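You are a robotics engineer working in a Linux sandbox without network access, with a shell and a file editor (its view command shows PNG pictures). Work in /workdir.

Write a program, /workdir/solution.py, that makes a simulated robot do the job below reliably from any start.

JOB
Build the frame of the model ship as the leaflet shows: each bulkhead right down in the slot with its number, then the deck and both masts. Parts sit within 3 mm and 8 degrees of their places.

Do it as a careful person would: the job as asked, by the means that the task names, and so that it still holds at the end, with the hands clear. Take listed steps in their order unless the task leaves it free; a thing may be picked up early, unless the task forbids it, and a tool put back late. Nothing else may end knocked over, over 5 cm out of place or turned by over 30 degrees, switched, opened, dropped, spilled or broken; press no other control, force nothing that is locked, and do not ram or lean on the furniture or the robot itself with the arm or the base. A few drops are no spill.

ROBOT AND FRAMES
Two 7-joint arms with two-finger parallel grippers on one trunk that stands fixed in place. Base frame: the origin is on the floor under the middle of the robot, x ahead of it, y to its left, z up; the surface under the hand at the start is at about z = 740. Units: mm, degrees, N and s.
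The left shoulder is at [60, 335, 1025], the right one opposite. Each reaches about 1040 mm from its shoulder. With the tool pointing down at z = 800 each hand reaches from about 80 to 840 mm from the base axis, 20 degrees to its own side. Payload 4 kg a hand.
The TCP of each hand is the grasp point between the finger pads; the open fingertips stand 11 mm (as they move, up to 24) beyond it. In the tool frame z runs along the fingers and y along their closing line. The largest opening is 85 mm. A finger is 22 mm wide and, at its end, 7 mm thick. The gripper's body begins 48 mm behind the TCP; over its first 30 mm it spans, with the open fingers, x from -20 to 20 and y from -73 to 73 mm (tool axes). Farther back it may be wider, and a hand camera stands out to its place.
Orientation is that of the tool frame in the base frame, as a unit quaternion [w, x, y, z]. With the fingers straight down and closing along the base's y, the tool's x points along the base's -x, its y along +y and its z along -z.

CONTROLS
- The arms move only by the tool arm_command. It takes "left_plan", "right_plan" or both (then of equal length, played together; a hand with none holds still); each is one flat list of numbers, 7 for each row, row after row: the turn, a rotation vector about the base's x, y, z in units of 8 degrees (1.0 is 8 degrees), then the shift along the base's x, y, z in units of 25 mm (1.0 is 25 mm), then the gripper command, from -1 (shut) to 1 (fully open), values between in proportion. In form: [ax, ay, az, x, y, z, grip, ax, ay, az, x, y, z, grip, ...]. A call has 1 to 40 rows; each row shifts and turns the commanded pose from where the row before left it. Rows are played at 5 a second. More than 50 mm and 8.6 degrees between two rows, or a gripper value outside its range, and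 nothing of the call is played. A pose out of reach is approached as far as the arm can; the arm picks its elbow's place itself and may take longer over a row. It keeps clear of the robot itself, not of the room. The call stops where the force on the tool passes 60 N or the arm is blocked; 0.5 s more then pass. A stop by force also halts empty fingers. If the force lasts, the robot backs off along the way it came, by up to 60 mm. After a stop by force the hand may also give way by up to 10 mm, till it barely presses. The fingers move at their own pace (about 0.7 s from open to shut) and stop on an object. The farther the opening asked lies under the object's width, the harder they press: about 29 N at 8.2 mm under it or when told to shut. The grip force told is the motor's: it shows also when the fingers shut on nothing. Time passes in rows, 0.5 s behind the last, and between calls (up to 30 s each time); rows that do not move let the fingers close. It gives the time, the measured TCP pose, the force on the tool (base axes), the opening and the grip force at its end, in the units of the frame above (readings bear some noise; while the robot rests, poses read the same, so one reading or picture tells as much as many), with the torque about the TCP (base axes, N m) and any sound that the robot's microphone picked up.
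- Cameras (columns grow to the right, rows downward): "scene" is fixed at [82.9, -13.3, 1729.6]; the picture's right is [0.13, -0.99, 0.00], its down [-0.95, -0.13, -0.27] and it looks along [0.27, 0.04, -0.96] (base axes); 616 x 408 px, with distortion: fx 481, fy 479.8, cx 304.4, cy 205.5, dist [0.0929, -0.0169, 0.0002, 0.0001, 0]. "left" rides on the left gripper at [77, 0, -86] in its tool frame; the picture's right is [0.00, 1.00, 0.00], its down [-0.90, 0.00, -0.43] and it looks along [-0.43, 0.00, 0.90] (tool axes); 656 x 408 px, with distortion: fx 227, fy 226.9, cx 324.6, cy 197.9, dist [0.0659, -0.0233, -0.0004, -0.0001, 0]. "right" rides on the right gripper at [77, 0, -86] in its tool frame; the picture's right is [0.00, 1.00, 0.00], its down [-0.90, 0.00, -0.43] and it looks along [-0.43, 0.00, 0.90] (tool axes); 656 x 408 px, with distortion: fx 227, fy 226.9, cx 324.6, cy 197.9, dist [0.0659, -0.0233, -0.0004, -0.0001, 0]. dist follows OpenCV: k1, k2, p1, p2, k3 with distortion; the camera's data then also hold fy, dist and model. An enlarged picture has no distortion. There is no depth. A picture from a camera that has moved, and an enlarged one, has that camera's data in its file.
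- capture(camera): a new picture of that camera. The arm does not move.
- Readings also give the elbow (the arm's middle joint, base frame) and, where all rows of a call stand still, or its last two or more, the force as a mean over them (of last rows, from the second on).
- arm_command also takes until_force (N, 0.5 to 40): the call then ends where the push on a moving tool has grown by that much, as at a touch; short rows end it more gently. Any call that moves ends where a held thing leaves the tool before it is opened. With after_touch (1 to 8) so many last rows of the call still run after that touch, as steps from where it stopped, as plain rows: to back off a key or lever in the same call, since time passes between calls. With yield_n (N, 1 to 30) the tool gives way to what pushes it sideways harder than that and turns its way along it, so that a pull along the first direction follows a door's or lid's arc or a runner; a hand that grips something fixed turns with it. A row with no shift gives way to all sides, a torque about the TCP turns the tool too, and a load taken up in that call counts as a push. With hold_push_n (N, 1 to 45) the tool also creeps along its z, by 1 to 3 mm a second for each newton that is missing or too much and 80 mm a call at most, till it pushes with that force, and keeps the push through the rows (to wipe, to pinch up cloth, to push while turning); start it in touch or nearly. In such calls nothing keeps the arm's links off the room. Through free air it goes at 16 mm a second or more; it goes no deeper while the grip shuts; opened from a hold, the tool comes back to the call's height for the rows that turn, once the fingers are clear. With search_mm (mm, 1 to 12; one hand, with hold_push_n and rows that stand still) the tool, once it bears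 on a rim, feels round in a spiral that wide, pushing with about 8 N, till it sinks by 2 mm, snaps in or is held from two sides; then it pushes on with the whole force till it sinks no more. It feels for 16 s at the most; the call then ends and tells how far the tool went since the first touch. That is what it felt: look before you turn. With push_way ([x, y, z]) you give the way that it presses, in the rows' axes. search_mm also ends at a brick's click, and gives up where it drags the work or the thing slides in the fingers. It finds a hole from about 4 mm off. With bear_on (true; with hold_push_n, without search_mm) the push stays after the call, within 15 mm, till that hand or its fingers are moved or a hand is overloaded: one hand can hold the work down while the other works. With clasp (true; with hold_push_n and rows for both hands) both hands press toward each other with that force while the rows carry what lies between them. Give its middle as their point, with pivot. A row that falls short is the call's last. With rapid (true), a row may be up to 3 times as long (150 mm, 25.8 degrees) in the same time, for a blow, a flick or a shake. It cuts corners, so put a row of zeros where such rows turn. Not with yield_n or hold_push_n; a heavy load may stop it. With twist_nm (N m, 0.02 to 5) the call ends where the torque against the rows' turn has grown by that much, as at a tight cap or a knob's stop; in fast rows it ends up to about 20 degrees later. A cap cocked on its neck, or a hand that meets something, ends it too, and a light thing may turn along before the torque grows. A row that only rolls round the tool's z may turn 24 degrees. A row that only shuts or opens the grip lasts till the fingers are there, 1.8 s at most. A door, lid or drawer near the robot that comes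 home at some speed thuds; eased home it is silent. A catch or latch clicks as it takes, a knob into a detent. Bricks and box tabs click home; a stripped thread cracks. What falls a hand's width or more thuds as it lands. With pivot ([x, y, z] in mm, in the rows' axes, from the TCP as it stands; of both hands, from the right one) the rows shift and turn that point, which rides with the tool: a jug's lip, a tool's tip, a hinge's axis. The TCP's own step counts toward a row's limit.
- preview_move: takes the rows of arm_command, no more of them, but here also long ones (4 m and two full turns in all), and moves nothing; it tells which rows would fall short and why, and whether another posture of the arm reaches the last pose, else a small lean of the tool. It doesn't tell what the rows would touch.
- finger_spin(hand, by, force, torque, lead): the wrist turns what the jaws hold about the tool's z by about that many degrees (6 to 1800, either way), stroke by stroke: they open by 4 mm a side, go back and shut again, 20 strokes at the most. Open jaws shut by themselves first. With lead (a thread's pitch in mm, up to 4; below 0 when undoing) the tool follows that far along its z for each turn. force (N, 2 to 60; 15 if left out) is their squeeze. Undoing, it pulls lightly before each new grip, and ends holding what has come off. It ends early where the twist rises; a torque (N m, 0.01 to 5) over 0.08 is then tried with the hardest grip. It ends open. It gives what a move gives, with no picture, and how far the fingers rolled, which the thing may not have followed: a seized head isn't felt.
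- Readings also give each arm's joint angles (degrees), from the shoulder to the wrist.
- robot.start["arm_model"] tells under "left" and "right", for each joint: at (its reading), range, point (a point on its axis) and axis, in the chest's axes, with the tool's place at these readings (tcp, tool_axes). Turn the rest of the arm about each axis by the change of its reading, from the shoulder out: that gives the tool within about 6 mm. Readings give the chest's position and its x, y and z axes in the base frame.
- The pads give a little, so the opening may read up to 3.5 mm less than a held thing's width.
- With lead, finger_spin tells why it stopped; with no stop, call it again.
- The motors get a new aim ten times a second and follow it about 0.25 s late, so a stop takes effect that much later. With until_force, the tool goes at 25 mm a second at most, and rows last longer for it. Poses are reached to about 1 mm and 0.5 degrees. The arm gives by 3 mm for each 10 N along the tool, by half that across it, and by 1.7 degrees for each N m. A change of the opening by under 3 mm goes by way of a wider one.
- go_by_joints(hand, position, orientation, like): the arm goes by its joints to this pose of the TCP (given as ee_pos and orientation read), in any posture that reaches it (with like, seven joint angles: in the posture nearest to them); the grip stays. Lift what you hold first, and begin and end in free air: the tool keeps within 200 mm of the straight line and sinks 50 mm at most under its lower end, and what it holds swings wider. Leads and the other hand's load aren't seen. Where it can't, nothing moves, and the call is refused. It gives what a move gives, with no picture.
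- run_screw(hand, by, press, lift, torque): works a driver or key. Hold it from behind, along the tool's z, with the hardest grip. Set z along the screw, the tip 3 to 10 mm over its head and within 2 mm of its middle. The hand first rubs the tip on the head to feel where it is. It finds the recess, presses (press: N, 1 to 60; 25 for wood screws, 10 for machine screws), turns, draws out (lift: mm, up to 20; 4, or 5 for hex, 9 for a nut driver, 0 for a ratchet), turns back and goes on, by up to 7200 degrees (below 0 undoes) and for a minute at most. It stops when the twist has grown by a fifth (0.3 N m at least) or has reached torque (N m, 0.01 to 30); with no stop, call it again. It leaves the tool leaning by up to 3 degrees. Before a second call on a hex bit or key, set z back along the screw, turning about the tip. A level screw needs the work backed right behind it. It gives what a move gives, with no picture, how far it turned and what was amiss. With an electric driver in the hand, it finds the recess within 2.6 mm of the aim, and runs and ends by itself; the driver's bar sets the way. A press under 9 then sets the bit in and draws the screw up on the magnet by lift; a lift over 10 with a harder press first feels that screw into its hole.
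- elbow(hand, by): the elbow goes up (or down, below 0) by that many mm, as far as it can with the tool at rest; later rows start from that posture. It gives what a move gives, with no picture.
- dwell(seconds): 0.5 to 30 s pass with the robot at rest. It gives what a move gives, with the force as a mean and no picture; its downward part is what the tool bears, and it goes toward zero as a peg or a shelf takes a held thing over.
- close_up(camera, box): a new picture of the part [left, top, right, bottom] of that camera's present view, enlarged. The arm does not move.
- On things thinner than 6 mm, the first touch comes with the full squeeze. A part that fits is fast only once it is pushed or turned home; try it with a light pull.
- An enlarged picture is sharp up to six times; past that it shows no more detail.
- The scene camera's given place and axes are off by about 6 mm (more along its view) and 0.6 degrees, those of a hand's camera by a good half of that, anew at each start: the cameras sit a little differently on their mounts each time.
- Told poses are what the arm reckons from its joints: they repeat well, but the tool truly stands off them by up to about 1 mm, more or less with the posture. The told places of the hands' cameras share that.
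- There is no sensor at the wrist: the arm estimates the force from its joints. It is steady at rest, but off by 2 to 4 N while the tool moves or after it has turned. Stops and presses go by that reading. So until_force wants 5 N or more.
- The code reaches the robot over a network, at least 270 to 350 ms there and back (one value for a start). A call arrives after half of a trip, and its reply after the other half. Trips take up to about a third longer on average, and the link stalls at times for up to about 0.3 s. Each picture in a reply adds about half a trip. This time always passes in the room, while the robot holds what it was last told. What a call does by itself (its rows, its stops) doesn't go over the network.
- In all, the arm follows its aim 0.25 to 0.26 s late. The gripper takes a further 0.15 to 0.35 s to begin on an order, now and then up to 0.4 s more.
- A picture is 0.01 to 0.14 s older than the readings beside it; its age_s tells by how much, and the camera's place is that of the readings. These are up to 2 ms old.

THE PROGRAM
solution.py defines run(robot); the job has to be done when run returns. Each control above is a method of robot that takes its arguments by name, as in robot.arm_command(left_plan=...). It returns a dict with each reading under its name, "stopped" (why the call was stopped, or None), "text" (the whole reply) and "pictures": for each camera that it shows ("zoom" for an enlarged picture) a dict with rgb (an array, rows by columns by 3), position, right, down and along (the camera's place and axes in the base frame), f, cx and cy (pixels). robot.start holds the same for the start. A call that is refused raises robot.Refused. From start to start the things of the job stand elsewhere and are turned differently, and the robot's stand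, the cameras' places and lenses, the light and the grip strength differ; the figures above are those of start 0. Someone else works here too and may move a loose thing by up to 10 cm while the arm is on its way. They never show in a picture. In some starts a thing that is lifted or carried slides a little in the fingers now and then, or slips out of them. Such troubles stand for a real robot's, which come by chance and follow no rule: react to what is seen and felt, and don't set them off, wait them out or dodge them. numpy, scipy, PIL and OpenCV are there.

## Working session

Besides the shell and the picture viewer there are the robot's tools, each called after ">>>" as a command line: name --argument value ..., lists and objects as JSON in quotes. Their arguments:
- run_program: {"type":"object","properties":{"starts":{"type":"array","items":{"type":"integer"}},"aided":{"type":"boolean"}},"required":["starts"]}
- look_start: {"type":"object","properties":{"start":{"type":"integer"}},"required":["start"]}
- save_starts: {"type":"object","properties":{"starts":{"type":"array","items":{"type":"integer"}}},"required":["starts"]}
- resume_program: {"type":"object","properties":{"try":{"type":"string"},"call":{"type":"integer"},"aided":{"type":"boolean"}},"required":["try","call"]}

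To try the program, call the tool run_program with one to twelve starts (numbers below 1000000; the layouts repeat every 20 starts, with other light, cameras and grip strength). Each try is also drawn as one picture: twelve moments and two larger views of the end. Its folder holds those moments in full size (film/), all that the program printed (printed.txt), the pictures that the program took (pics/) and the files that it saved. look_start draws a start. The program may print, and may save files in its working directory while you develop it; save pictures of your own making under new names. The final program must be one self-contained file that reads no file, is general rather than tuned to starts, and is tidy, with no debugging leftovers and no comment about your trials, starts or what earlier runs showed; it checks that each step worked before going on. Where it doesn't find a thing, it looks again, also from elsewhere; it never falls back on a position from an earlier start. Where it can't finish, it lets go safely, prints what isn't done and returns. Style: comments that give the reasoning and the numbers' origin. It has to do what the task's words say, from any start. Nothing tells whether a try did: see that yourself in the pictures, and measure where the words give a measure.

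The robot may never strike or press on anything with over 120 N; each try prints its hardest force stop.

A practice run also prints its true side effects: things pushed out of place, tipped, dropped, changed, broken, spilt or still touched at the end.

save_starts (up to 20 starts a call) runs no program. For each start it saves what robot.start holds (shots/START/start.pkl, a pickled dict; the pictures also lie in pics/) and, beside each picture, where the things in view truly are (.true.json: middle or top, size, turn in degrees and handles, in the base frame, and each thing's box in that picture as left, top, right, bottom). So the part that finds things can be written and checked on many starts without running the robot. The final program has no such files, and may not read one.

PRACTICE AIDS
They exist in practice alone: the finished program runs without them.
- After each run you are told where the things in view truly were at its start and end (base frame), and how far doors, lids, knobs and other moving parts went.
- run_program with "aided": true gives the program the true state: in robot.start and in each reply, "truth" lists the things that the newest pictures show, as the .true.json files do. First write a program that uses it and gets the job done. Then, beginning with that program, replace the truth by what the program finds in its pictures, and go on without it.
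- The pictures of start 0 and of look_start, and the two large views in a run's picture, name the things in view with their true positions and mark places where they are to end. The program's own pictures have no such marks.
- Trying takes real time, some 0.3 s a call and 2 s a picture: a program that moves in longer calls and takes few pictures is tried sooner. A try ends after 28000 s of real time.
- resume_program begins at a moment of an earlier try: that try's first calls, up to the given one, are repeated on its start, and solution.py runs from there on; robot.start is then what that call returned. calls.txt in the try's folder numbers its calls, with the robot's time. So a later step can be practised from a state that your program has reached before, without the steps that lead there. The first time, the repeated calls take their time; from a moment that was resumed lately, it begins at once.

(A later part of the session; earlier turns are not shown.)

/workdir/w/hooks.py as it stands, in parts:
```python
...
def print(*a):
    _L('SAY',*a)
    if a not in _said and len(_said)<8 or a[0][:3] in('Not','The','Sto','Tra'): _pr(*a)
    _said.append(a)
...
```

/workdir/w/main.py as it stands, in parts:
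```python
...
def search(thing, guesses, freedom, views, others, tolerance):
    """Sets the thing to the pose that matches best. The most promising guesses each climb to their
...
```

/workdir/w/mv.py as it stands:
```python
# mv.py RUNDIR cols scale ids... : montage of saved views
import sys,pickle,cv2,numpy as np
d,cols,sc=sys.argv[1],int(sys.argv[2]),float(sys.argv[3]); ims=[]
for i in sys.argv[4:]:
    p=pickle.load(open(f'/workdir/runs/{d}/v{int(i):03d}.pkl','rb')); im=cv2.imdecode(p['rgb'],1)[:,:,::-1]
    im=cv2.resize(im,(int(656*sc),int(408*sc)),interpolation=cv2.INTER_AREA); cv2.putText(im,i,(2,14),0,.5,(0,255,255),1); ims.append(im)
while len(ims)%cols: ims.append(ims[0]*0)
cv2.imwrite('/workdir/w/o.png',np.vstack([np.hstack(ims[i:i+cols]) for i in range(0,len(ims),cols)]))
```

>>> run_program --starts '[1,4,7,12]' --aided true

```text
start 1: the program ran to its end; ended at 966 s after 512 calls; force stops 0; side effects: none; picture: runs/020_start1/film.png
truly, at the start (base frame, mm): bulkhead middle [435.0, 268.0, 796.0], turned 0.0 degrees; bulkhead middle [539.0, -268.0, 794.0], turned 0.0 degrees; bulkhead middle [383.0, -268.0, 793.0], turned 0.0 degrees; bulkhead middle [487.0, 268.0, 792.0], turned 0.0 degrees; bulkhead middle [487.0, -268.0, 793.0], turned 0.0 degrees; bulkhead middle [383.0, 268.0, 793.0], turned 0.0 degrees; bulkhead middle [539.0, 268.0, 794.0], turned 0.0 degrees; bulkhead middle [435.0, -268.0, 796.0], turned 0.0 degrees; deck middle [353.0, -1.0, 768.0], turned -90.0 degrees; tall mast middle [315.0, 215.0, 819.0], turned -90.0 degrees; short mast middle [315.0, -215.0, 805.0], turned -90.0 degrees; keel middle [493.0, 0.0, 798.0], turned -90.0 degrees; ship project board middle [425.0, 0.0, 770.0], turned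 -90.0 degrees; ship leaflet middle [711.0, -77.0, 873.0], turned -89.0 degrees; red tape gun middle [669.0, -556.0, 769.0], turned 10.0 degrees
truly, at the end (base frame, mm): bulkhead middle [493.0, 133.0, 814.0], turned -90.0 degrees; bulkhead middle [493.0, 95.0, 812.0], turned 90.0 degrees; bulkhead middle [493.0, 57.0, 811.0], turned 90.0 degrees; bulkhead middle [493.0, 19.0, 810.0], turned -90.0 degrees; bulkhead middle [493.0, -19.0, 811.0], turned 90.0 degrees; bulkhead middle [493.0, -57.0, 811.0], turned -90.0 degrees; bulkhead middle [493.0, -95.0, 812.0], turned -90.0 degrees; bulkhead middle [493.0, -133.0, 814.0], turned 90.0 degrees; deck middle [492.0, -7.0, 838.0], turned -90.0 degrees; tall mast middle [492.0, 38.0, 869.0], turned -90.0 degrees; short mast middle [492.0, -76.0, 855.0], turned -90.0 degrees; keel middle [493.0, 0.0, 798.0], turned -90.0 degrees; ship leaflet middle [711.0, -77.0, 873.0], turned -89.0 degrees
truly, parts that move: brown carton left wall turns from 90 (shut) to 0 (open) degrees: 2 at the start, 2 to 2 on the way, 2 at the end; brown carton left bottom flap turns from 90 (shut) to 0 (open) degrees: 0 at the start, 0 to 0 on the way, 0 at the end; brown carton left top flap turns from 90 (shut) to 0 (open) degrees: 0 at the start, 0 to 0 on the way, 0 at the end
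bulkhead 8: the fingers did not get hold of it
bulkhead 8: the other hand cannot take it over
deck: it slipped out of the fingers
The ship's frame is built.

start 4: the program ran to its end; ended at 684 s after 386 calls; force stops 0; side effects: none; picture: runs/020_start4/film.png
truly, at the start (base frame, mm): bulkhead middle [435.0, 318.0, 796.0], turned 0.0 degrees; bulkhead middle [539.0, -218.0, 794.0], turned 0.0 degrees; bulkhead middle [383.0, -218.0, 793.0], turned 0.0 degrees; bulkhead middle [487.0, 318.0, 792.0], turned 0.0 degrees; bulkhead middle [487.0, -218.0, 793.0], turned 0.0 degrees; bulkhead middle [383.0, 318.0, 793.0], turned 0.0 degrees; bulkhead middle [539.0, 318.0, 794.0], turned 0.0 degrees; bulkhead middle [435.0, -218.0, 796.0], turned 0.0 degrees; deck middle [353.0, 49.0, 768.0], turned -90.0 degrees; tall mast middle [315.0, 265.0, 819.0], turned -90.0 degrees; short mast middle [315.0, -165.0, 805.0], turned -90.0 degrees; keel middle [493.0, 50.0, 798.0], turned -90.0 degrees; ship project board middle [425.0, 50.0, 770.0], turned -90.0 degrees; ship leaflet middle [723.0, 49.0, 873.0], turned -100.0 degrees; red tape gun middle [669.0, -506.0, 769.0], turned 10.0 degrees
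truly, at the end (base frame, mm): bulkhead middle [493.0, 183.0, 814.0], turned -90.0 degrees; bulkhead middle [493.0, 145.0, 812.0], turned 90.0 degrees; bulkhead middle [492.0, 107.0, 811.0], turned 90.0 degrees; bulkhead middle [492.0, 69.0, 810.0], turned -90.0 degrees; bulkhead middle [493.0, 31.0, 811.0], turned 90.0 degrees; bulkhead middle [492.0, -7.0, 811.0], turned -90.0 degrees; bulkhead middle [492.0, -45.0, 812.0], turned -90.0 degrees; bulkhead middle [492.0, -83.0, 814.0], turned 90.0 degrees; deck middle [492.0, 44.0, 838.0], turned -90.0 degrees; tall mast middle [493.0, 88.0, 869.0], turned -90.0 degrees; short mast middle [492.0, -26.0, 855.0], turned -60.0 degrees; keel middle [493.0, 50.0, 798.0], turned -90.0 degrees; ship project board middle [425.0, 50.0, 770.0], turned -90.0 degrees
truly, parts that move: brown carton left wall turns from 90 (shut) to 0 (open) degrees: 2 at the start, 2 to 2 on the way, 2 at the end; brown carton left bottom flap turns from 90 (shut) to 0 (open) degrees: 0 at the start, 0 to 0 on the way, 0 at the end; brown carton left top flap turns from 90 (shut) to 0 (open) degrees: 0 at the start, 0 to 0 on the way, 0 at the end
short mast: the fingers did not get hold of it
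The ship's frame is built.

start 7: the program ran to its end; ended at 1490 s after 528 calls; force stops 0; side effects: none; picture: runs/020_start7/film.png
truly, at the start (base frame, mm): bulkhead middle [385.0, 368.0, 796.0], turned 0.0 degrees; bulkhead middle [489.0, -168.0, 794.0], turned 0.0 degrees; bulkhead middle [333.0, -168.0, 793.0], turned 0.0 degrees; bulkhead middle [437.0, 368.0, 792.0], turned 0.0 degrees; bulkhead middle [437.0, -168.0, 793.0], turned 0.0 degrees; bulkhead middle [333.0, 368.0, 793.0], turned 0.0 degrees; bulkhead middle [489.0, 368.0, 794.0], turned 0.0 degrees; bulkhead middle [385.0, -168.0, 796.0], turned 0.0 degrees; deck middle [303.0, 99.0, 768.0], turned -90.0 degrees; tall mast middle [265.0, 315.0, 819.0], turned -90.0 degrees; short mast middle [265.0, -115.0, 805.0], turned -90.0 degrees; keel middle [443.0, 100.0, 798.0], turned -90.0 degrees; ship project board middle [375.0, 100.0, 770.0], turned -90.0 degrees; ship leaflet middle [650.0, 4.0, 873.0], turned -94.0 degrees
truly, at the end (base frame, mm): bulkhead middle [443.0, 232.0, 814.0], turned -90.0 degrees; bulkhead middle [443.0, 194.0, 812.0], turned 90.0 degrees; bulkhead middle [443.0, 156.0, 811.0], turned 90.0 degrees; bulkhead middle [443.0, 118.0, 810.0], turned -90.0 degrees; bulkhead middle [443.0, 80.0, 811.0], turned 90.0 degrees; bulkhead middle [443.0, 42.0, 811.0], turned -90.0 degrees; bulkhead middle [443.0, 4.0, 812.0], turned -90.0 degrees; bulkhead middle [443.0, -34.0, 814.0], turned 90.0 degrees; deck middle [443.0, 92.0, 838.0], turned -90.0 degrees; tall mast middle [442.0, 137.0, 869.0], turned -89.0 degrees; short mast middle [443.0, 23.0, 855.0], turned -90.0 degrees; keel middle [443.0, 99.0, 798.0], turned -90.0 degrees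; ship project board middle [375.0, 100.0, 770.0], turned -90.0 degrees
truly, parts that move: brown carton left wall turns from 90 (shut) to 0 (open) degrees: 2 at the start, 2 to 2 on the way, 2 at the end; brown carton left top flap turns from 90 (shut) to 0 (open) degrees: 0 at the start, 0 to 0 on the way, 0 at the end; brown carton left bottom flap turns from 90 (shut) to 0 (open) degrees: 0 at the start, 0 to 0 on the way, 0 at the end; brown carton front bottom flap turns from 90 (shut) to 0 (open) degrees: 0 at the start, 0 to 0 on the way, 0 at the end
The ship's frame is built.

start 12: the program ran to its end; ended at 1045 s after 494 calls; force stops 0; side effects: none; picture: runs/020_start12/film.png
truly, at the start (base frame, mm): bulkhead middle [485.0, 218.0, 796.0], turned 0.0 degrees; bulkhead middle [589.0, -318.0, 794.0], turned 0.0 degrees; bulkhead middle [433.0, -318.0, 793.0], turned 0.0 degrees; bulkhead middle [537.0, 218.0, 792.0], turned 0.0 degrees; bulkhead middle [537.0, -318.0, 793.0], turned 0.0 degrees; bulkhead middle [433.0, 218.0, 793.0], turned 0.0 degrees; bulkhead middle [589.0, 218.0, 794.0], turned 0.0 degrees; bulkhead middle [485.0, -318.0, 796.0], turned 0.0 degrees; deck middle [403.0, -51.0, 768.0], turned -90.0 degrees; tall mast middle [365.0, 165.0, 819.0], turned -90.0 degrees; short mast middle [365.0, -265.0, 805.0], turned -90.0 degrees; keel middle [543.0, -50.0, 798.0], turned -90.0 degrees; ship project board middle [475.0, -50.0, 770.0], turned -90.0 degrees; ship leaflet middle [777.0, -32.0, 873.0], turned -87.0 degrees
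truly, at the end (base frame, mm): bulkhead middle [543.0, 83.0, 814.0], turned -90.0 degrees; bulkhead middle [543.0, 45.0, 812.0], turned 90.0 degrees; bulkhead middle [543.0, 7.0, 811.0], turned 90.0 degrees; bulkhead middle [543.0, -31.0, 810.0], turned -90.0 degrees; bulkhead middle [543.0, -69.0, 811.0], turned 90.0 degrees; bulkhead middle [543.0, -107.0, 811.0], turned -90.0 degrees; bulkhead middle [543.0, -145.0, 812.0], turned -90.0 degrees; bulkhead middle [543.0, -183.0, 814.0], turned 90.0 degrees; deck middle [543.0, -56.0, 838.0], turned -90.0 degrees; tall mast middle [543.0, -12.0, 869.0], turned -80.0 degrees; short mast middle [543.0, -126.0, 855.0], turned -84.0 degrees; keel middle [543.0, -50.0, 798.0], turned -90.0 degrees; ship project board middle [475.0, -50.0, 770.0], turned -90.0 degrees
truly, parts that move: brown carton left bottom flap turns from 90 (shut) to 0 (open) degrees: 0 at the start, 0 to 0 on the way, 0 at the end; brown carton left wall turns from 90 (shut) to 0 (open) degrees: 2 at the start, 2 to 2 on the way, 2 at the end; brown carton left top flap turns from 90 (shut) to 0 (open) degrees: 0 at the start, 0 to 0 on the way, 0 at the end
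bulkhead 3: the fingers did not get hold of it
deck: it slipped out of the fingers
deck: the fingers did not get hold of it
The ship's frame is built.
```

```bash
cd /workdir; for s in 1 4 7 12; do echo "start $s"; grep -E "SAY|SHIFT|PICK|FAIL|== (nudge|put_down|find_board|hand_over|calibrate)" runs/020_start$s/log.txt | cut -c1-105; done
```

```text
start 1
0.0 == find_board
9.6 SHIFT board calibrate [53.6 44.8]
9.6 == calibrate
56.1 == find_board
68.9 == calibrate
136.9 SHIFT board set_in [-21.4 -26.5]
143.8 == find_board
181.4 SHIFT board inspect [-40.7  39.3]
190.7 LOC bulkhead 2 [43, 44] FAIL agr [0.18, 0.12] brd 0.31 off [  44.5 -362.7  -18.1   -0.     0.    89
190.7 == find_board
207.2 SHIFT board inspect [-8.1 17.3]
291.8 SHIFT board inspect [ -0.  -45.8]
302.5 LOC bulkhead 4 [69, 70] FAIL agr [0.23, 0.25] brd 0.32 off [ -2.4 248.7 -17.5   0.    0.  -89.8] mi
302.5 == find_board
420.6 SHIFT board set_in [-47.2  30.8]
426.7 == find_board
519.7 SHIFT board take [51.2 -9.2]
530.3 SAY bulkhead 8: the fingers did not get hold of it
534.7 LOC bulkhead 8 [119, 120] FAIL agr [0.14, 0.1] brd 0.22 off [ -54.2 -135.7  -17.6   -0.1   -0.   -8
534.7 == find_board
588.7 == hand_over right
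588.7 == hand_over right
588.7 == hand_over right
588.7 SAY bulkhead 8: the other hand cannot take it over
588.7 == put_down right
612.0 LOC bulkhead 8 [131, 132] FAIL agr [0.15, 0.48] brd 0.96 off [ -57.9 -134.     5.4   -1.3    1.7   
617.3 LOC bulkhead 8 [133, 134] FAIL agr [0.16, 0.48] brd 0.96 off [ -58.  -134.1    5.6   -1.3    1.7   
632.7 PICK bulkhead 8 342 [135, 136, 137, 138] at [ -59.9 -343.2   12.8] agr 0.74 ny -0.0 TRUE d=[-0.9 -0
746.5 SAY deck: it slipped out of the fingers
758.6 PICK deck 1453 [155, 156, 157, 158] at [-140.2   -3.6   17.5] agr 0.88 ny -0.0 TRUE d=[-1.5 -0.2 -0
808.2 SHIFT board set_in [ 22.6 -26.7]
814.0 == find_board
965.7 SAY The ship's frame is built.
start 4
0.0 == find_board
9.0 == calibrate
450.2 SHIFT board take [ 43.4 -45. ]
461.3 SAY short mast: the fingers did not get hold of it
465.1 LOC short mast [115, 116] FAIL agr [0.36, 0.06] brd 0.22 off [-175.1 -138.3  -50.6   -0.3    0.    
465.1 == find_board
479.3 SHIFT board inspect [26.2 45.6]
489.7 LOC short mast [119, 120] FAIL agr [0.13, 0.07] brd 0.3 off [-174.7 -140.6  -50.    -0.4    0.    -
489.7 == find_board
523.0 PICK short mast 383 [123, 124, 125, 126] at [-177.8 -215.2   54.6] agr 0.62 ny -0.0 TRUE d=[-0.  -0
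589.9 SHIFT board inspect [-26.9  38.2]
604.0 LOC tall mast [137, 138] FAIL agr [0.09, 0.16] brd 0.17 off [-181.   178.1  -50.2   -0.    -0.    -
604.0 == find_board
683.8 SAY The ship's frame is built.
start 7
0.0 == find_board
9.3 == calibrate
349.4 SHIFT board inspect [-40.6  23.9]
359.7 LOC bulkhead 8 [85, 86] FAIL agr [0.14, 0.33] brd 0.27 off [ -58.6 -133.1  -17.8   -0.    -0.   -90
359.7 == find_board
377.6 SHIFT board inspect [-16.8   8.8]
389.5 == find_board
425.9 PICK bulkhead 8 218 [93, 94, 95, 96] at [ -57.8 -267.8   45.6] agr 0.66 ny -0.0 TRUE d=[ 0.5  0.2 -
472.9 PICK bulkhead 8 201 [97, 98, 99, 100] at [ -58.1 -267.9   45.8] agr 0.64 ny -0.0 TRUE d=[ 0.3  0.  
520.1 PICK bulkhead 8 209 [101, 102, 103, 104] at [ -58.  -267.9   45.5] agr 0.67 ny -0.0 TRUE d=[ 0.2  0
566.7 PICK bulkhead 8 83 [105, 106, 107, 108] [-189.9 -200.5    0.6] TRUE d=[ 58.3 268.  -46.7] tilt 0 ya
613.7 PICK bulkhead 8 165 [109, 110, 111, 112] at [138.8 -82.   19.2] agr 0.76 ny 0.3 TRUE d=[196.5 185.7
680.8 PICK bulkhead 8 109 [113, 114, 115, 116] [-189.8 -401.1    0.3] TRUE d=[ 58.2 268.5 -46. ] tilt 0 y
729.6 PICK bulkhead 8 21 [117, 118, 119, 120] [  70.4 -400.5   -0.4] TRUE d=[ 57.8 268.2 -45.6] tilt 0 ya
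776.5 PICK bulkhead 8 171 [121, 122, 123, 124] at [-129.2   60.2   32.4] agr 0.57 ny -0.02 TRUE d=[-71.6 
838.4 PICK bulkhead 8 192 [125, 126, 127, 128] at [-175.7   45.8   26.7] agr 0.57 ny 0.38 TRUE d=[-118.  
897.4 PICK bulkhead 8 114 [129, 130, 131, 132] [70.3  0.4 -0.9] TRUE d=[ 57.9 267.3 -45.5] tilt 0 yaw 0.0
955.5 PICK bulkhead 8 197 [133, 134, 135, 136] at [-117.5   73.3   36. ] agr 0.68 ny 0.07 TRUE d=[-60.7 3
1012.9 PICK bulkhead 8 137 [137, 138, 139, 140] at [-129.    75.2   23.9] agr 0.51 ny 0.5 TRUE d=[-71.4 3
1060.0 PICK bulkhead 8 86 [141, 142, 143, 144] [ 70.5 199.7  -1.6] TRUE d=[ 57.4 268.  -44.9] tilt 0 yaw 
1106.5 PICK bulkhead 8 16 [145, 146, 147, 148] [-60.3 399.3  -0.1] TRUE d=[ 57.3 268.1 -45.2] tilt 0 yaw 
1153.2 PICK bulkhead 8 25 [149, 150, 151, 152] [-190.7  399.    -0. ] TRUE d=[ 57.4 267.9 -45. ] tilt 0 y
1201.1 PICK bulkhead 8 0 [153, 154, 155, 156] [ 69.7 399.6  -0.4] TRUE d=[ 58.1 268.1 -45.1] tilt 0 yaw 0
1490.1 SAY The ship's frame is built.
start 12
0.0 == find_board
10.2 == calibrate
139.0 SHIFT board take [  8.3 -17.6]
146.5 SAY bulkhead 3: the fingers did not get hold of it
150.5 == find_board
176.4 LOC bulkhead 3 [41, 42] FAIL agr [0.14, 0.11] brd 0.84 off [ -89.  -318.8  -17.     0.    -0.2  -83
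193.2 PICK bulkhead 3 463 [43, 44, 45, 46] at [-109.8 -268.2   42.4] agr 0.76 ny -0.0 TRUE d=[ 0.2  0.7 -
493.5 SAY deck: it slipped out of the fingers
506.8 PICK deck 607 [113, 114, 115, 116] at [-127.1  -43.7   11.9] agr 0.77 ny -0.1 TRUE d=[ 0.3  0.4 -2.
506.8 SHIFT deck inspect [39.8 -5.6]
544.2 LOC deck [117, 118] FAIL agr [0.18, 0.18] brd 0.73 off [-89.  -41.8 -57.9  -9.1 173.8  -8.6] misfit
558.0 PICK deck 1379 [119, 120, 121, 122] at [-128.   -42.8   14.3] agr 0.89 ny -0.09 TRUE d=[-0.6  1.2  
558.0 SHIFT deck inspect [-25.3 -24.5]
594.1 LOC deck [123, 124] FAIL agr [0.22, 0.18] brd 0.88 off [-154.2  -59.8  -55.3    9.3 -179.3    8.5] 
613.7 PICK deck 243 [125, 126, 127, 128] at [150.5 -51.9  32.6] agr 0.43 ny 0.2 TRUE d=[278.9  -8.4  18.3
671.7 PICK deck 1559 [129, 130, 131, 132] at [-128.3  -42.9   15.4] agr 0.85 ny -0.09 TRUE d=[-0.7  0.6  
708.2 SHIFT deck take [-31.9 -50.8]
719.0 SAY deck: the fingers did not get hold of it
723.5 LOC deck [135, 136] FAIL agr [0.38, 0.17] brd 0.88 off [-160.4  -88.4  -55.1    9.  -178.6    8.4] 
730.0 LOC deck [137, 138] FAIL agr [0.38, 0.18] brd 0.87 off [-160.7  -88.4  -55.2    9.  -178.6    8.3] 
746.5 PICK deck 1649 [139, 140, 141, 142] at [-126.5  -42.2   16.3] agr 0.88 ny -0.06 TRUE d=[-0.1  0.7  
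797.4 == hand_over left
815.6 == hand_over right
913.5 SHIFT board set_in [ -5.7 -29.5]
919.4 == find_board
976.6 SHIFT board set_in [-16.1  15.6]
982.4 == find_board
1045.3 SAY The ship's frame is built.
```

```bash
cd /workdir; awk '$1>540 && $1<690' runs/020_start1/log.txt | grep -E "LOC|close_on|UF|w [45]\.|==" | cut -c1-215; python3 w/mv.py 020_start1 3 0.8 123 124 125 126 127 128 129 130
```

```text
551.3 == inspect bulkhead 8
563.6 LOC bulkhead 8 [123, 124] OK agr [0.68, 0.77] brd 0.96 off [ -57.7 -134.1  -18.4   -1.6    1.7   89. ] misfit 147.6 B [492.6   0.  749.8  -0. ] TRUE d=[-0.2  0.4 -1.5] tilt 0 yaw 0.0
563.6 == take bulkhead 8
566.5 == close_on right tips [ 17.   0. -32.] z [ 0.  0. -1.] 5 38
569.6   mv r [ -57.4 -250.4   51.4] hd 91 z [   0   -4 -100] ok [ 0.2 -0.1 -0.7] 0.2 F [-0.8, 2.2, 1.7] w 15.2 [ -3  35 -23 116  27  35  50] UF 
571.0   mv r [ -57.4 -250.4   51.2] hd 91 z [   0   -4 -100] ok [-0.1  0.  -0.3] 0.2 F [-2.2, 2.2, 1.5] w 5.2 [ -3  35 -23 116  27  35  50]  
574.1   mv r [ -57.4 -250.4   95.2] hd 91 z [   0   -4 -100] ok [ 0.4 -0.2 -0.4] 0.2 F [1.2, -0.4, -1.3] w 4.8 [ -6  30 -26 114  23  42  54] UF 
574.1 == set_in right
578.0   mv r [ -17.  -133.   161.4] hd 0 z [   0    0 -100] ok [0.1 0.3 0.3] 0.3 F [0.7, -0.5, -1.2] w 4.8 [ -6  38 -52  94  33  64 125]  
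580.8 LOC bulkhead 8 [125, 126] OK agr [0.82, 0.67] brd 0.87 off [ 1.5  0.1 91.9 -0.   2.4  0. ] misfit 91.9 B [492.7  -0.  750.   -0.1] TRUE d=[-0.5  0.1 -1.1] tilt 2 yaw 90.0
584.1   mv r [ -17.9 -133.2  109.5] hd 0 z [   4    0 -100] ok [-0.   0.1 -0.5] 0.3 F [1.6, -0.4, -1.5] w 4.8 [ -4  41 -48 101  39  53 120]  
584.1 LOC bulkhead 8 [127, 128] OK agr [0.74, 0.67] brd 0.9 off [ 0.3 -0.2 40.2  0.2 -0.1 -0.1] misfit 40.2 B [492.5   0.1 750.1  -0. ] TRUE d=[-0.2  0.  -0.6] tilt 0 yaw 90.0
588.7   mv r [ -18.1 -133.2   63.6] hd 0 z [   5    0 -100] SHORT [0.3 0.4 4.7] 0.2 F [-0.1, 0.1, 3.0] w 4.8 [ -2  44 -44 103  43  48 117] UF 
588.7 LOC bulkhead 8 [129, 130] OK agr [0.5, 0.69] brd 0.9 off [-7.6  0.5 -3.3  0.1 16.5 -0.9] misfit 12.2 B [492.6   0.2 750.4  -0.1] TRUE d=[-12.4   0.9  -3.2] tilt 0 yaw 90.0
588.7 == hand_over right
588.7 == set_in right
588.7 == hand_over right
588.7 == set_in right
588.7 == hand_over right
588.7 == put_down right
602.2   mv r [ -58.  -259.8  108.2] hd 89 z [ -1 -36 -93] ok [-0.3 -0.6 -0.1] 0.3 F [-0.8, -0.8, 0.0] w 4.8 [ 11  33 -21 108  35  58  37]  
604.9   mv r [ -57.9 -259.9  -91.9] hd 89 z [ -1 -36 -93] SHORT [ -0.3   0.4 165.5] 0.4 F [0.3, 2.1, 0.7] w 4.8 [ 12  37 -19 110  38  54  34] UF 
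607.8 == inspect bulkhead 8
612.0 LOC bulkhead 8 [131, 132] FAIL agr [0.15, 0.48] brd 0.96 off [ -57.9 -134.     5.4   -1.3    1.7   88.7] misfit 146.6 B [492.4   0.  750.2  -0. ] TRUE d=[ 1.4 75.6 55.8] tilt 93 yaw 1.0
612.0 == inspect bulkhead 8
617.3 LOC bulkhead 8 [133, 134] FAIL agr [0.16, 0.48] brd 0.96 off [ -58.  -134.1    5.6   -1.3    1.7   88.7] misfit 146.7 B [492.5   0.1 750.   -0. ] TRUE d=[ 1.4 75.6 55.8] tilt 93 yaw 1.0
617.3 == hunt bulkhead 8
632.7 == inspect bulkhead 8
667.9 LOC bulkhead 8 [139, 140] OK agr [0.86, 0.71] brd 0.92 off [ -59.5 -225.3  -65.6   70.9   71.6  -67.3] misfit 242.1 B [492.1   0.3 749.9  -0. ] TRUE d=[-0.7  0.   0.3] tilt 93 yaw 1.0
667.9 == take bulkhead 8
671.3 == close_on right tips [ -6.   0. -12.] z [ 0.7 -0.  -0.7] 5 64
674.2   mv r [ -59.5 -364.7   35.3] hd 89 z [ -1  74 -67] ok [-0.1  0.2 -0.5] 0.4 F [-0.8, -0.9, 0.1] w 15.2 [-60  61 -40 103  -7  50 126] UF 
675.8   mv r [ -59.5 -364.6   35.2] hd 89 z [ -1  74 -67] ok [ 0.1 -0.   0.6] 0.2 F [0.1, -1.0, 0.7] w 4.8 [-60  62 -40 103  -7  50 126]  
678.9   mv r [ -59.6 -364.6   79.4] hd 89 z [ -1  74 -67] ok [-0.2 -0.1 -0.4] 0.2 F [-0.4, 0.8, -1.5] w 4.8 [-62  56 -43 103  -8  54 124] UF 
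678.9 == set_in right
684.1   mv r [ -23.4 -133.1  174.3] hd 0 z [ 71   0 -71] ok [-0.8 -0.  -1.1] 0.3 F [-0.4, -2.2, -1.7] w 4.8 [ 30  20 -20 134 102  38  41]  
687.6 LOC bulkhead 8 [141, 142] OK agr [0.84, 0.74] brd 0.81 off [ 1.5  0.1 88.4  0.1  0.2  0.2] misfit 88.4 B [492.1  -0.3 749.9   0.1] TRUE d=[-0.1 -0.1 -0.6] tilt 0 yaw 90.0
```

View /workdir/w/o.png

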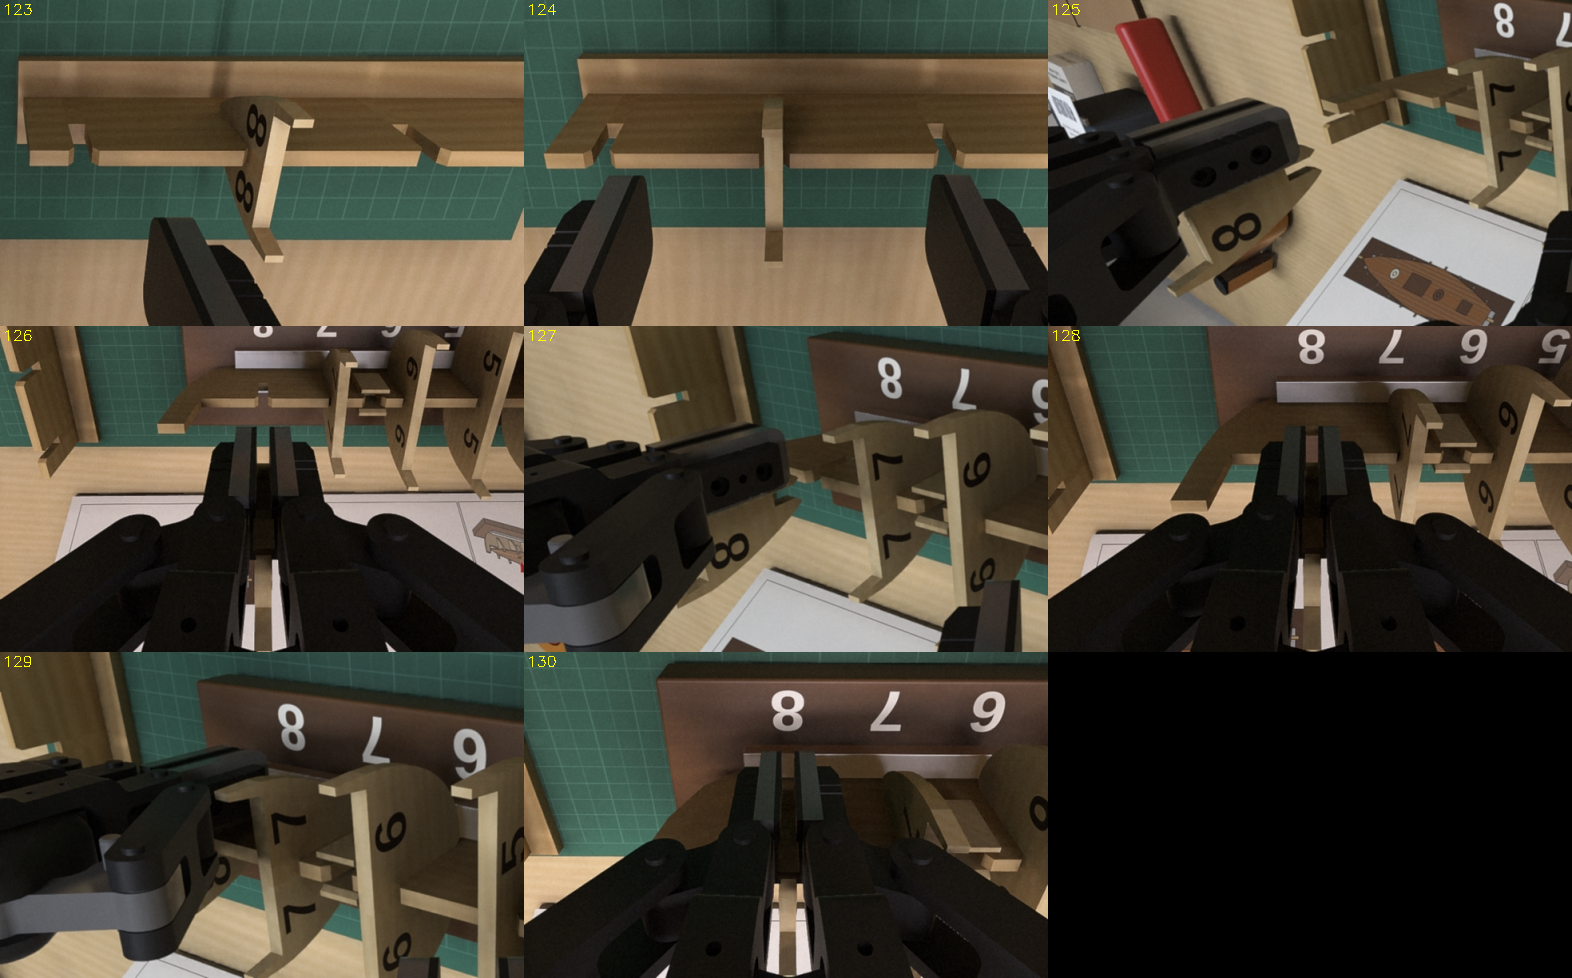

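```bash
cd /workdir; cat > w/t34.py <<'E'
import re,glob,collections,numpy as np
D=collections.defaultdict(list)
for f in sorted(glob.glob('/workdir/runs/0[12]*_start*/log.txt')):
    if f[14:17]<'013': continue
    L=open(f).read().split('\n'); mode=None
    for i,l in enumerate(L):
        if ' == ' in l: mode=l.split()[2]
        if mode=='set_in' and ' UF' in l:
            m=re.search(r'(SHORT|ok) \[(.*?)\]',l); z=float(m.group(2).split()[2])-5
            locs=[x for x in L[i+1:i+9] if ' LOC ' in x]
            if not locs: continue
            n=locs[0]; name=re.search(r'LOC (.*?) \[',n).group(1); mf=float(re.search(r'misfit (\S+)',n).group(1))
            srch='search' in L[i+1]
            D[name].append((z,srch,mf))
            if m.group(1)=='ok' or mf>3 or abs(z)>2 or 'FAIL' in n: print(f[14:-8],name,m.group(1),round(z,1),srch,n[n.index('['):][:95],n[n.index('TRUE'):][:28] if 'TRUE' in n else '')
for k,v in sorted(D.items()):
    v=np.array(v); print(k,len(v),'z',np.percentile(v[:,0],[0,10,50,90,100]).round(1),'searched',int(v[:,1].sum()))
E
python3 w/t34.py; for r in 013 016; do grep -h -A1 "  search" runs/${r}_start*/log.txt | grep LOC | awk '{print $3,$4}' | sort | uniq -c; done
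```

```text
013_start104 tall mast SHORT 3.0 False [129, 130] OK agr [0.8, 0.58] brd 0.85 off [ 0.1 -0.2  4.2  0.1  0.   0. ] misfit 4.2 B [492.3  
013_start104 tall mast SHORT 3.1 False [133, 134] OK agr [0.8, 0.59] brd 0.86 off [-0.2  0.1  3.1  0.3  0.2  0. ] misfit 3.1 B [492.2  
013_start104 tall mast SHORT 2.5 False [137, 138] OK agr [0.8, 0.58] brd 0.83 off [-0.4 -0.3  3.1  0.1  0.   0. ] misfit 3.2 B [492.4  
013_start104 tall mast SHORT 3.0 False [141, 142] OK agr [0.85, 0.7] brd 0.86 off [ 0.1 -0.2  0.7  0.2  0.   0. ] misfit 0.8 B [492.3  
013_start105 bulkhead 2 SHORT 16.6 False [33, 34] OK agr [0.72, 0.74] brd 0.91 off [ 0.3  0.3 17.1 -0.4  0.2 -0.2] misfit 17.1 B [442.1  
014_start7 bulkhead 3 SHORT 17.0 False [41, 42] OK agr [0.8, 0.82] brd 0.88 off [ 0.3  0.2 17.7  0.   0.1  0.2] misfit 17.7 B [442.4 1 TRUE d=[-0.2  1.1 -0.4] tilt
014_start7 bulkhead 3 SHORT 16.5 False [45, 46] OK agr [0.81, 0.82] brd 0.88 off [ 0.1 -0.2 16.8  0.   0.4 -0.5] misfit 16.8 B [441.7  TRUE d=[-0.3  0.6 -0.2] tilt
014_start8 bulkhead 8 SHORT 17.0 False [99, 100] OK agr [0.73, 0.68] brd 0.88 off [ 0.5  0.4 17.4  0.  -0.4 -0.1] misfit 17.4 B [540.8 TRUE d=[ 0.   1.1 -1. ] tilt
015_start1 short mast SHORT 0.5 False [147, 148] OK agr [0.77, 0.74] brd 0.84 off [0.1 0.2 3.2 0.  0.4 0. ] misfit 3.2 B [491.4   0.1 TRUE d=[-0.9  0.6  2.4] tilt
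015_start1 short mast SHORT 2.4 False [151, 152] OK agr [0.76, 0.72] brd 0.84 off [-0.1  0.2  3.2  0.2 -0.5 -0. ] misfit 3.2 B [491.3 TRUE d=[-0.9  0.3  2.5] tilt
015_start1 short mast SHORT 2.5 False [155, 156] OK agr [0.85, 0.81] brd 0.85 off [ 0.2 -0.1  1.4 -0.1  0.6 -0. ] misfit 1.6 B [491.4 TRUE d=[-0.5  0.5 -0.2] tilt
015_start5 tall mast SHORT 36.7 False [169, 170] OK agr [0.87, 0.79] brd 0.75 off [-0.2  0.3 36.4 -0.   0.1 -0. ] misfit 36.4 B [440. TRUE d=[-0.9  0.8  0.1] tilt
015_start5 tall mast SHORT 36.5 False [171, 172] OK agr [0.87, 0.79] brd 0.77 off [ 0.4  0.3 36.5  0.2 -0.  -0. ] misfit 36.5 B [440. TRUE d=[-0.4  0.8  0.2] tilt
015_start5 tall mast SHORT 36.3 False [173, 174] OK agr [0.86, 0.79] brd 0.74 off [-0.6 -0.3 36.3 -0.1  0.5 -0. ] misfit 36.3 B [440. TRUE d=[-0.9  0.5 -0. ] tilt
015_start5 tall mast SHORT 36.2 False [175, 176] OK agr [0.88, 0.77] brd 0.73 off [ 0.3 -0.9 36.5 -0.2 -0.5  0. ] misfit 36.5 B [440. TRUE d=[-0.1 -0.   0.1] tilt
015_start5 tall mast SHORT 36.6 False [177, 178] OK agr [0.87, 0.79] brd 0.73 off [ 0.6  0.7 36.6  0.3  0.   0. ] misfit 36.6 B [440. TRUE d=[-0.2  0.2  0.3] tilt
015_start5 tall mast SHORT 36.1 False [179, 180] OK agr [0.86, 0.79] brd 0.73 off [-1.6  0.2 36.4 -0.1  0.5 -0. ] misfit 36.4 B [440. TRUE d=[-0.8  1.1  0.1] tilt
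015_start5 tall mast SHORT 36.8 False [181, 182] OK agr [0.87, 0.77] brd 0.74 off [ 0.2 -1.4 36.6 -0.3 -0.2  0. ] misfit 36.6 B [440. TRUE d=[-1.   0.6  0.2] tilt
015_start5 tall mast SHORT 36.4 False [183, 184] OK agr [0.86, 0.77] brd 0.76 off [ 0.1  0.7 36.5  0.1  0.2  0. ] misfit 36.5 B [440. TRUE d=[-0.6  0.2  0.2] tilt
015_start5 tall mast SHORT 36.5 False [185, 186] OK agr [0.85, 0.79] brd 0.76 off [-1.3 -0.  36.6  0.1  0.3  0. ] misfit 36.6 B [440. TRUE d=[-0.8  0.4  0.2] tilt
015_start5 tall mast SHORT 36.3 False [187, 188] OK agr [0.87, 0.8] brd 0.73 off [ 1.2  0.5 36.5  0.1 -0.2 -0. ] misfit 36.5 B [440.3 TRUE d=[-0.9 -0.   0.1] tilt
015_start5 tall mast SHORT 36.7 False [197, 198] OK agr [0.87, 0.78] brd 0.75 off [ 0.8  0.3 36.6 -0.  -0.1  0. ] misfit 36.6 B [440. TRUE d=[-0.2  0.8  0.1] tilt
015_start5 tall mast SHORT 36.5 False [199, 200] OK agr [0.86, 0.79] brd 0.75 off [-0.4 -0.7 36.6 -0.2  0.  -0. ] misfit 36.6 B [440. TRUE d=[-0.2  0.   0.1] tilt
015_start5 tall mast SHORT 36.6 False [201, 202] OK agr [0.87, 0.79] brd 0.74 off [-0.4  0.4 36.5  0.2  0.4  0. ] misfit 36.5 B [440. TRUE d=[-0.9  0.8  0. ] tilt
015_start5 tall mast SHORT 36.4 False [203, 204] OK agr [0.87, 0.77] brd 0.73 off [ 0.1  0.  36.5 -0.  -0.1  0. ] misfit 36.5 B [440. TRUE d=[-0.9  0.7 -0. ] tilt
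015_start5 tall mast SHORT 36.0 False [205, 206] OK agr [0.88, 0.77] brd 0.78 off [ 0.1  0.  36.2 -0.   0.2 -0. ] misfit 36.2 B [440. TRUE d=[-0.6  0.5 -0.3] tilt
015_start9 short mast SHORT 2.5 False [187, 188] OK agr [0.73, 0.71] brd 0.88 off [-0.1  0.1  3.4 -0.1  0.2 -0. ] misfit 3.4 B [543.2 TRUE d=[-0.3  1.   3.1] tilt
015_start9 short mast SHORT 3.0 False [191, 192] OK agr [0.76, 0.71] brd 0.88 off [-0.1 -0.3  3.6 -0.4 -0.1  0. ] misfit 3.6 B [543.2 TRUE d=[0.4 0.8 3.2] tilt 0 
015_start9 short mast SHORT 2.7 False [195, 196] OK agr [0.8, 0.8] brd 0.88 off [-0.2 -0.3  1.  -0.3  0.2 -0. ] misfit 1.0 B [543.2   TRUE d=[-0.2  0.7  0.5] tilt
016_start109 tall mast SHORT 3.5 False [133, 134] OK agr [0.79, 0.65] brd 0.86 off [-0.4  0.   3.2  0.2  0.4  0. ] misfit 3.2 B [542.9 
016_start110 tall mast SHORT 2.3 False [129, 130] OK agr [0.78, 0.55] brd 0.81 off [-1.  -0.4  2.7  0.2  0.6  0. ] misfit 2.9 B [491.1 
016_start112 tall mast SHORT 2.6 False [143, 144] OK agr [0.8, 0.63] brd 0.84 off [-0.5 -0.3  3.5  0.6  0.6  0. ] misfit 3.6 B [543.6  
016_start114 tall mast SHORT 31.1 False [129, 130] OK agr [0.82, 0.69] brd 0.85 off [-2.2  0.1 33.7  0.1  1.1  0. ] misfit 33.8 B [542. 
016_start114 tall mast SHORT 2.8 False [133, 134] OK agr [0.81, 0.61] brd 0.84 off [-0.3 -0.5  3.   0.1 -0.1 -0. ] misfit 3.1 B [542.6 
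016_start115 tall mast SHORT 0.8 False [129, 130] OK agr [0.78, 0.64] brd 0.82 off [-0.6 -0.7  3.1 -0.2  0.5 -0. ] misfit 3.3 B [492.4 
016_start116 tall mast SHORT 2.3 False [129, 130] OK agr [0.82, 0.68] brd 0.82 off [-0.  -0.1  3.   0.2  0.3  0. ] misfit 3.1 B [442.4 
018_start12 tall mast SHORT 3.4 False [211, 212] OK agr [0.67, 0.67] brd 0.81 off [-0.5 -0.1  3.4  0.   0.3  0. ] misfit 3.4 B [543.3 TRUE d=[0.2 1.3 3.1] tilt 0 
018_start4 tall mast SHORT 3.4 True [181, 182] OK agr [0.77, 0.72] brd 0.81 off [0.1 0.6 1.1 0.7 0.3 0. ] misfit 1.3 B [492.2  50.2 TRUE d=[-0.4  0.1  0.6] tilt
018_start7 tall mast SHORT 4.8 True [189, 190] OK agr [0.79, 0.7] brd 0.82 off [-0.5 -1.   0.4 -0.5  0.5 -0. ] misfit 1.2 B [442.5  TRUE d=[-0.3  0.1 -0.5] tilt
020_start1 bulkhead 8 SHORT -0.3 True [129, 130] OK agr [0.5, 0.69] brd 0.9 off [-7.6  0.5 -3.3  0.1 16.5 -0.9] misfit 12.2 B [492.6  TRUE d=[-12.4   0.9  -3.2] t
020_start1 tall mast SHORT 0.7 False [193, 194] OK agr [0.8, 0.65] brd 0.84 off [-0.  -0.2  3.1  0.2  0.5  0. ] misfit 3.2 B [492.   TRUE d=[-0.3  0.5  2.4] tilt
020_start4 tall mast SHORT 0.8 False [147, 148] OK agr [0.82, 0.65] brd 0.82 off [ 0.1 -0.3  3.2  0.1  0.4  0. ] misfit 3.3 B [492.2 TRUE d=[-0.1  0.3  2.3] tilt
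bulkhead 1 37 z [-0.2 -0.   0.2  0.5  0.7] searched 2
bulkhead 2 38 z [-0.9 -0.6 -0.2  0.2 16.6] searched 0
bulkhead 3 39 z [-1.2 -0.6 -0.2  0.4 17. ] searched 1
bulkhead 4 37 z [-0.8 -0.5 -0.1  0.2  0.5] searched 0
bulkhead 5 37 z [-1.  -0.6 -0.1  0.2  0.4] searched 0
bulkhead 6 36 z [-0.7 -0.5 -0.1  0.2  0.5] searched 0
bulkhead 7 37 z [-0.9 -0.4 -0.1  0.3  0.8] searched 0
bulkhead 8 39 z [-0.7 -0.3  0.2  0.5 17. ] searched 6
deck 33 z [-0.4 -0.2  0.2  0.5  0.6] searched 0
short mast 35 z [-0.3 -0.2  0.3  2.5  3. ] searched 8
tall mast 53 z [-0.5  0.3  2.3 36.5 36.8] searched 5
      7 bulkhead 8
      2 short mast
      2 tall mast
      5 bulkhead 2
      1 bulkhead 7
     10 bulkhead 8
      1 deck [109,
      8 short mast
      1 tall mast
```

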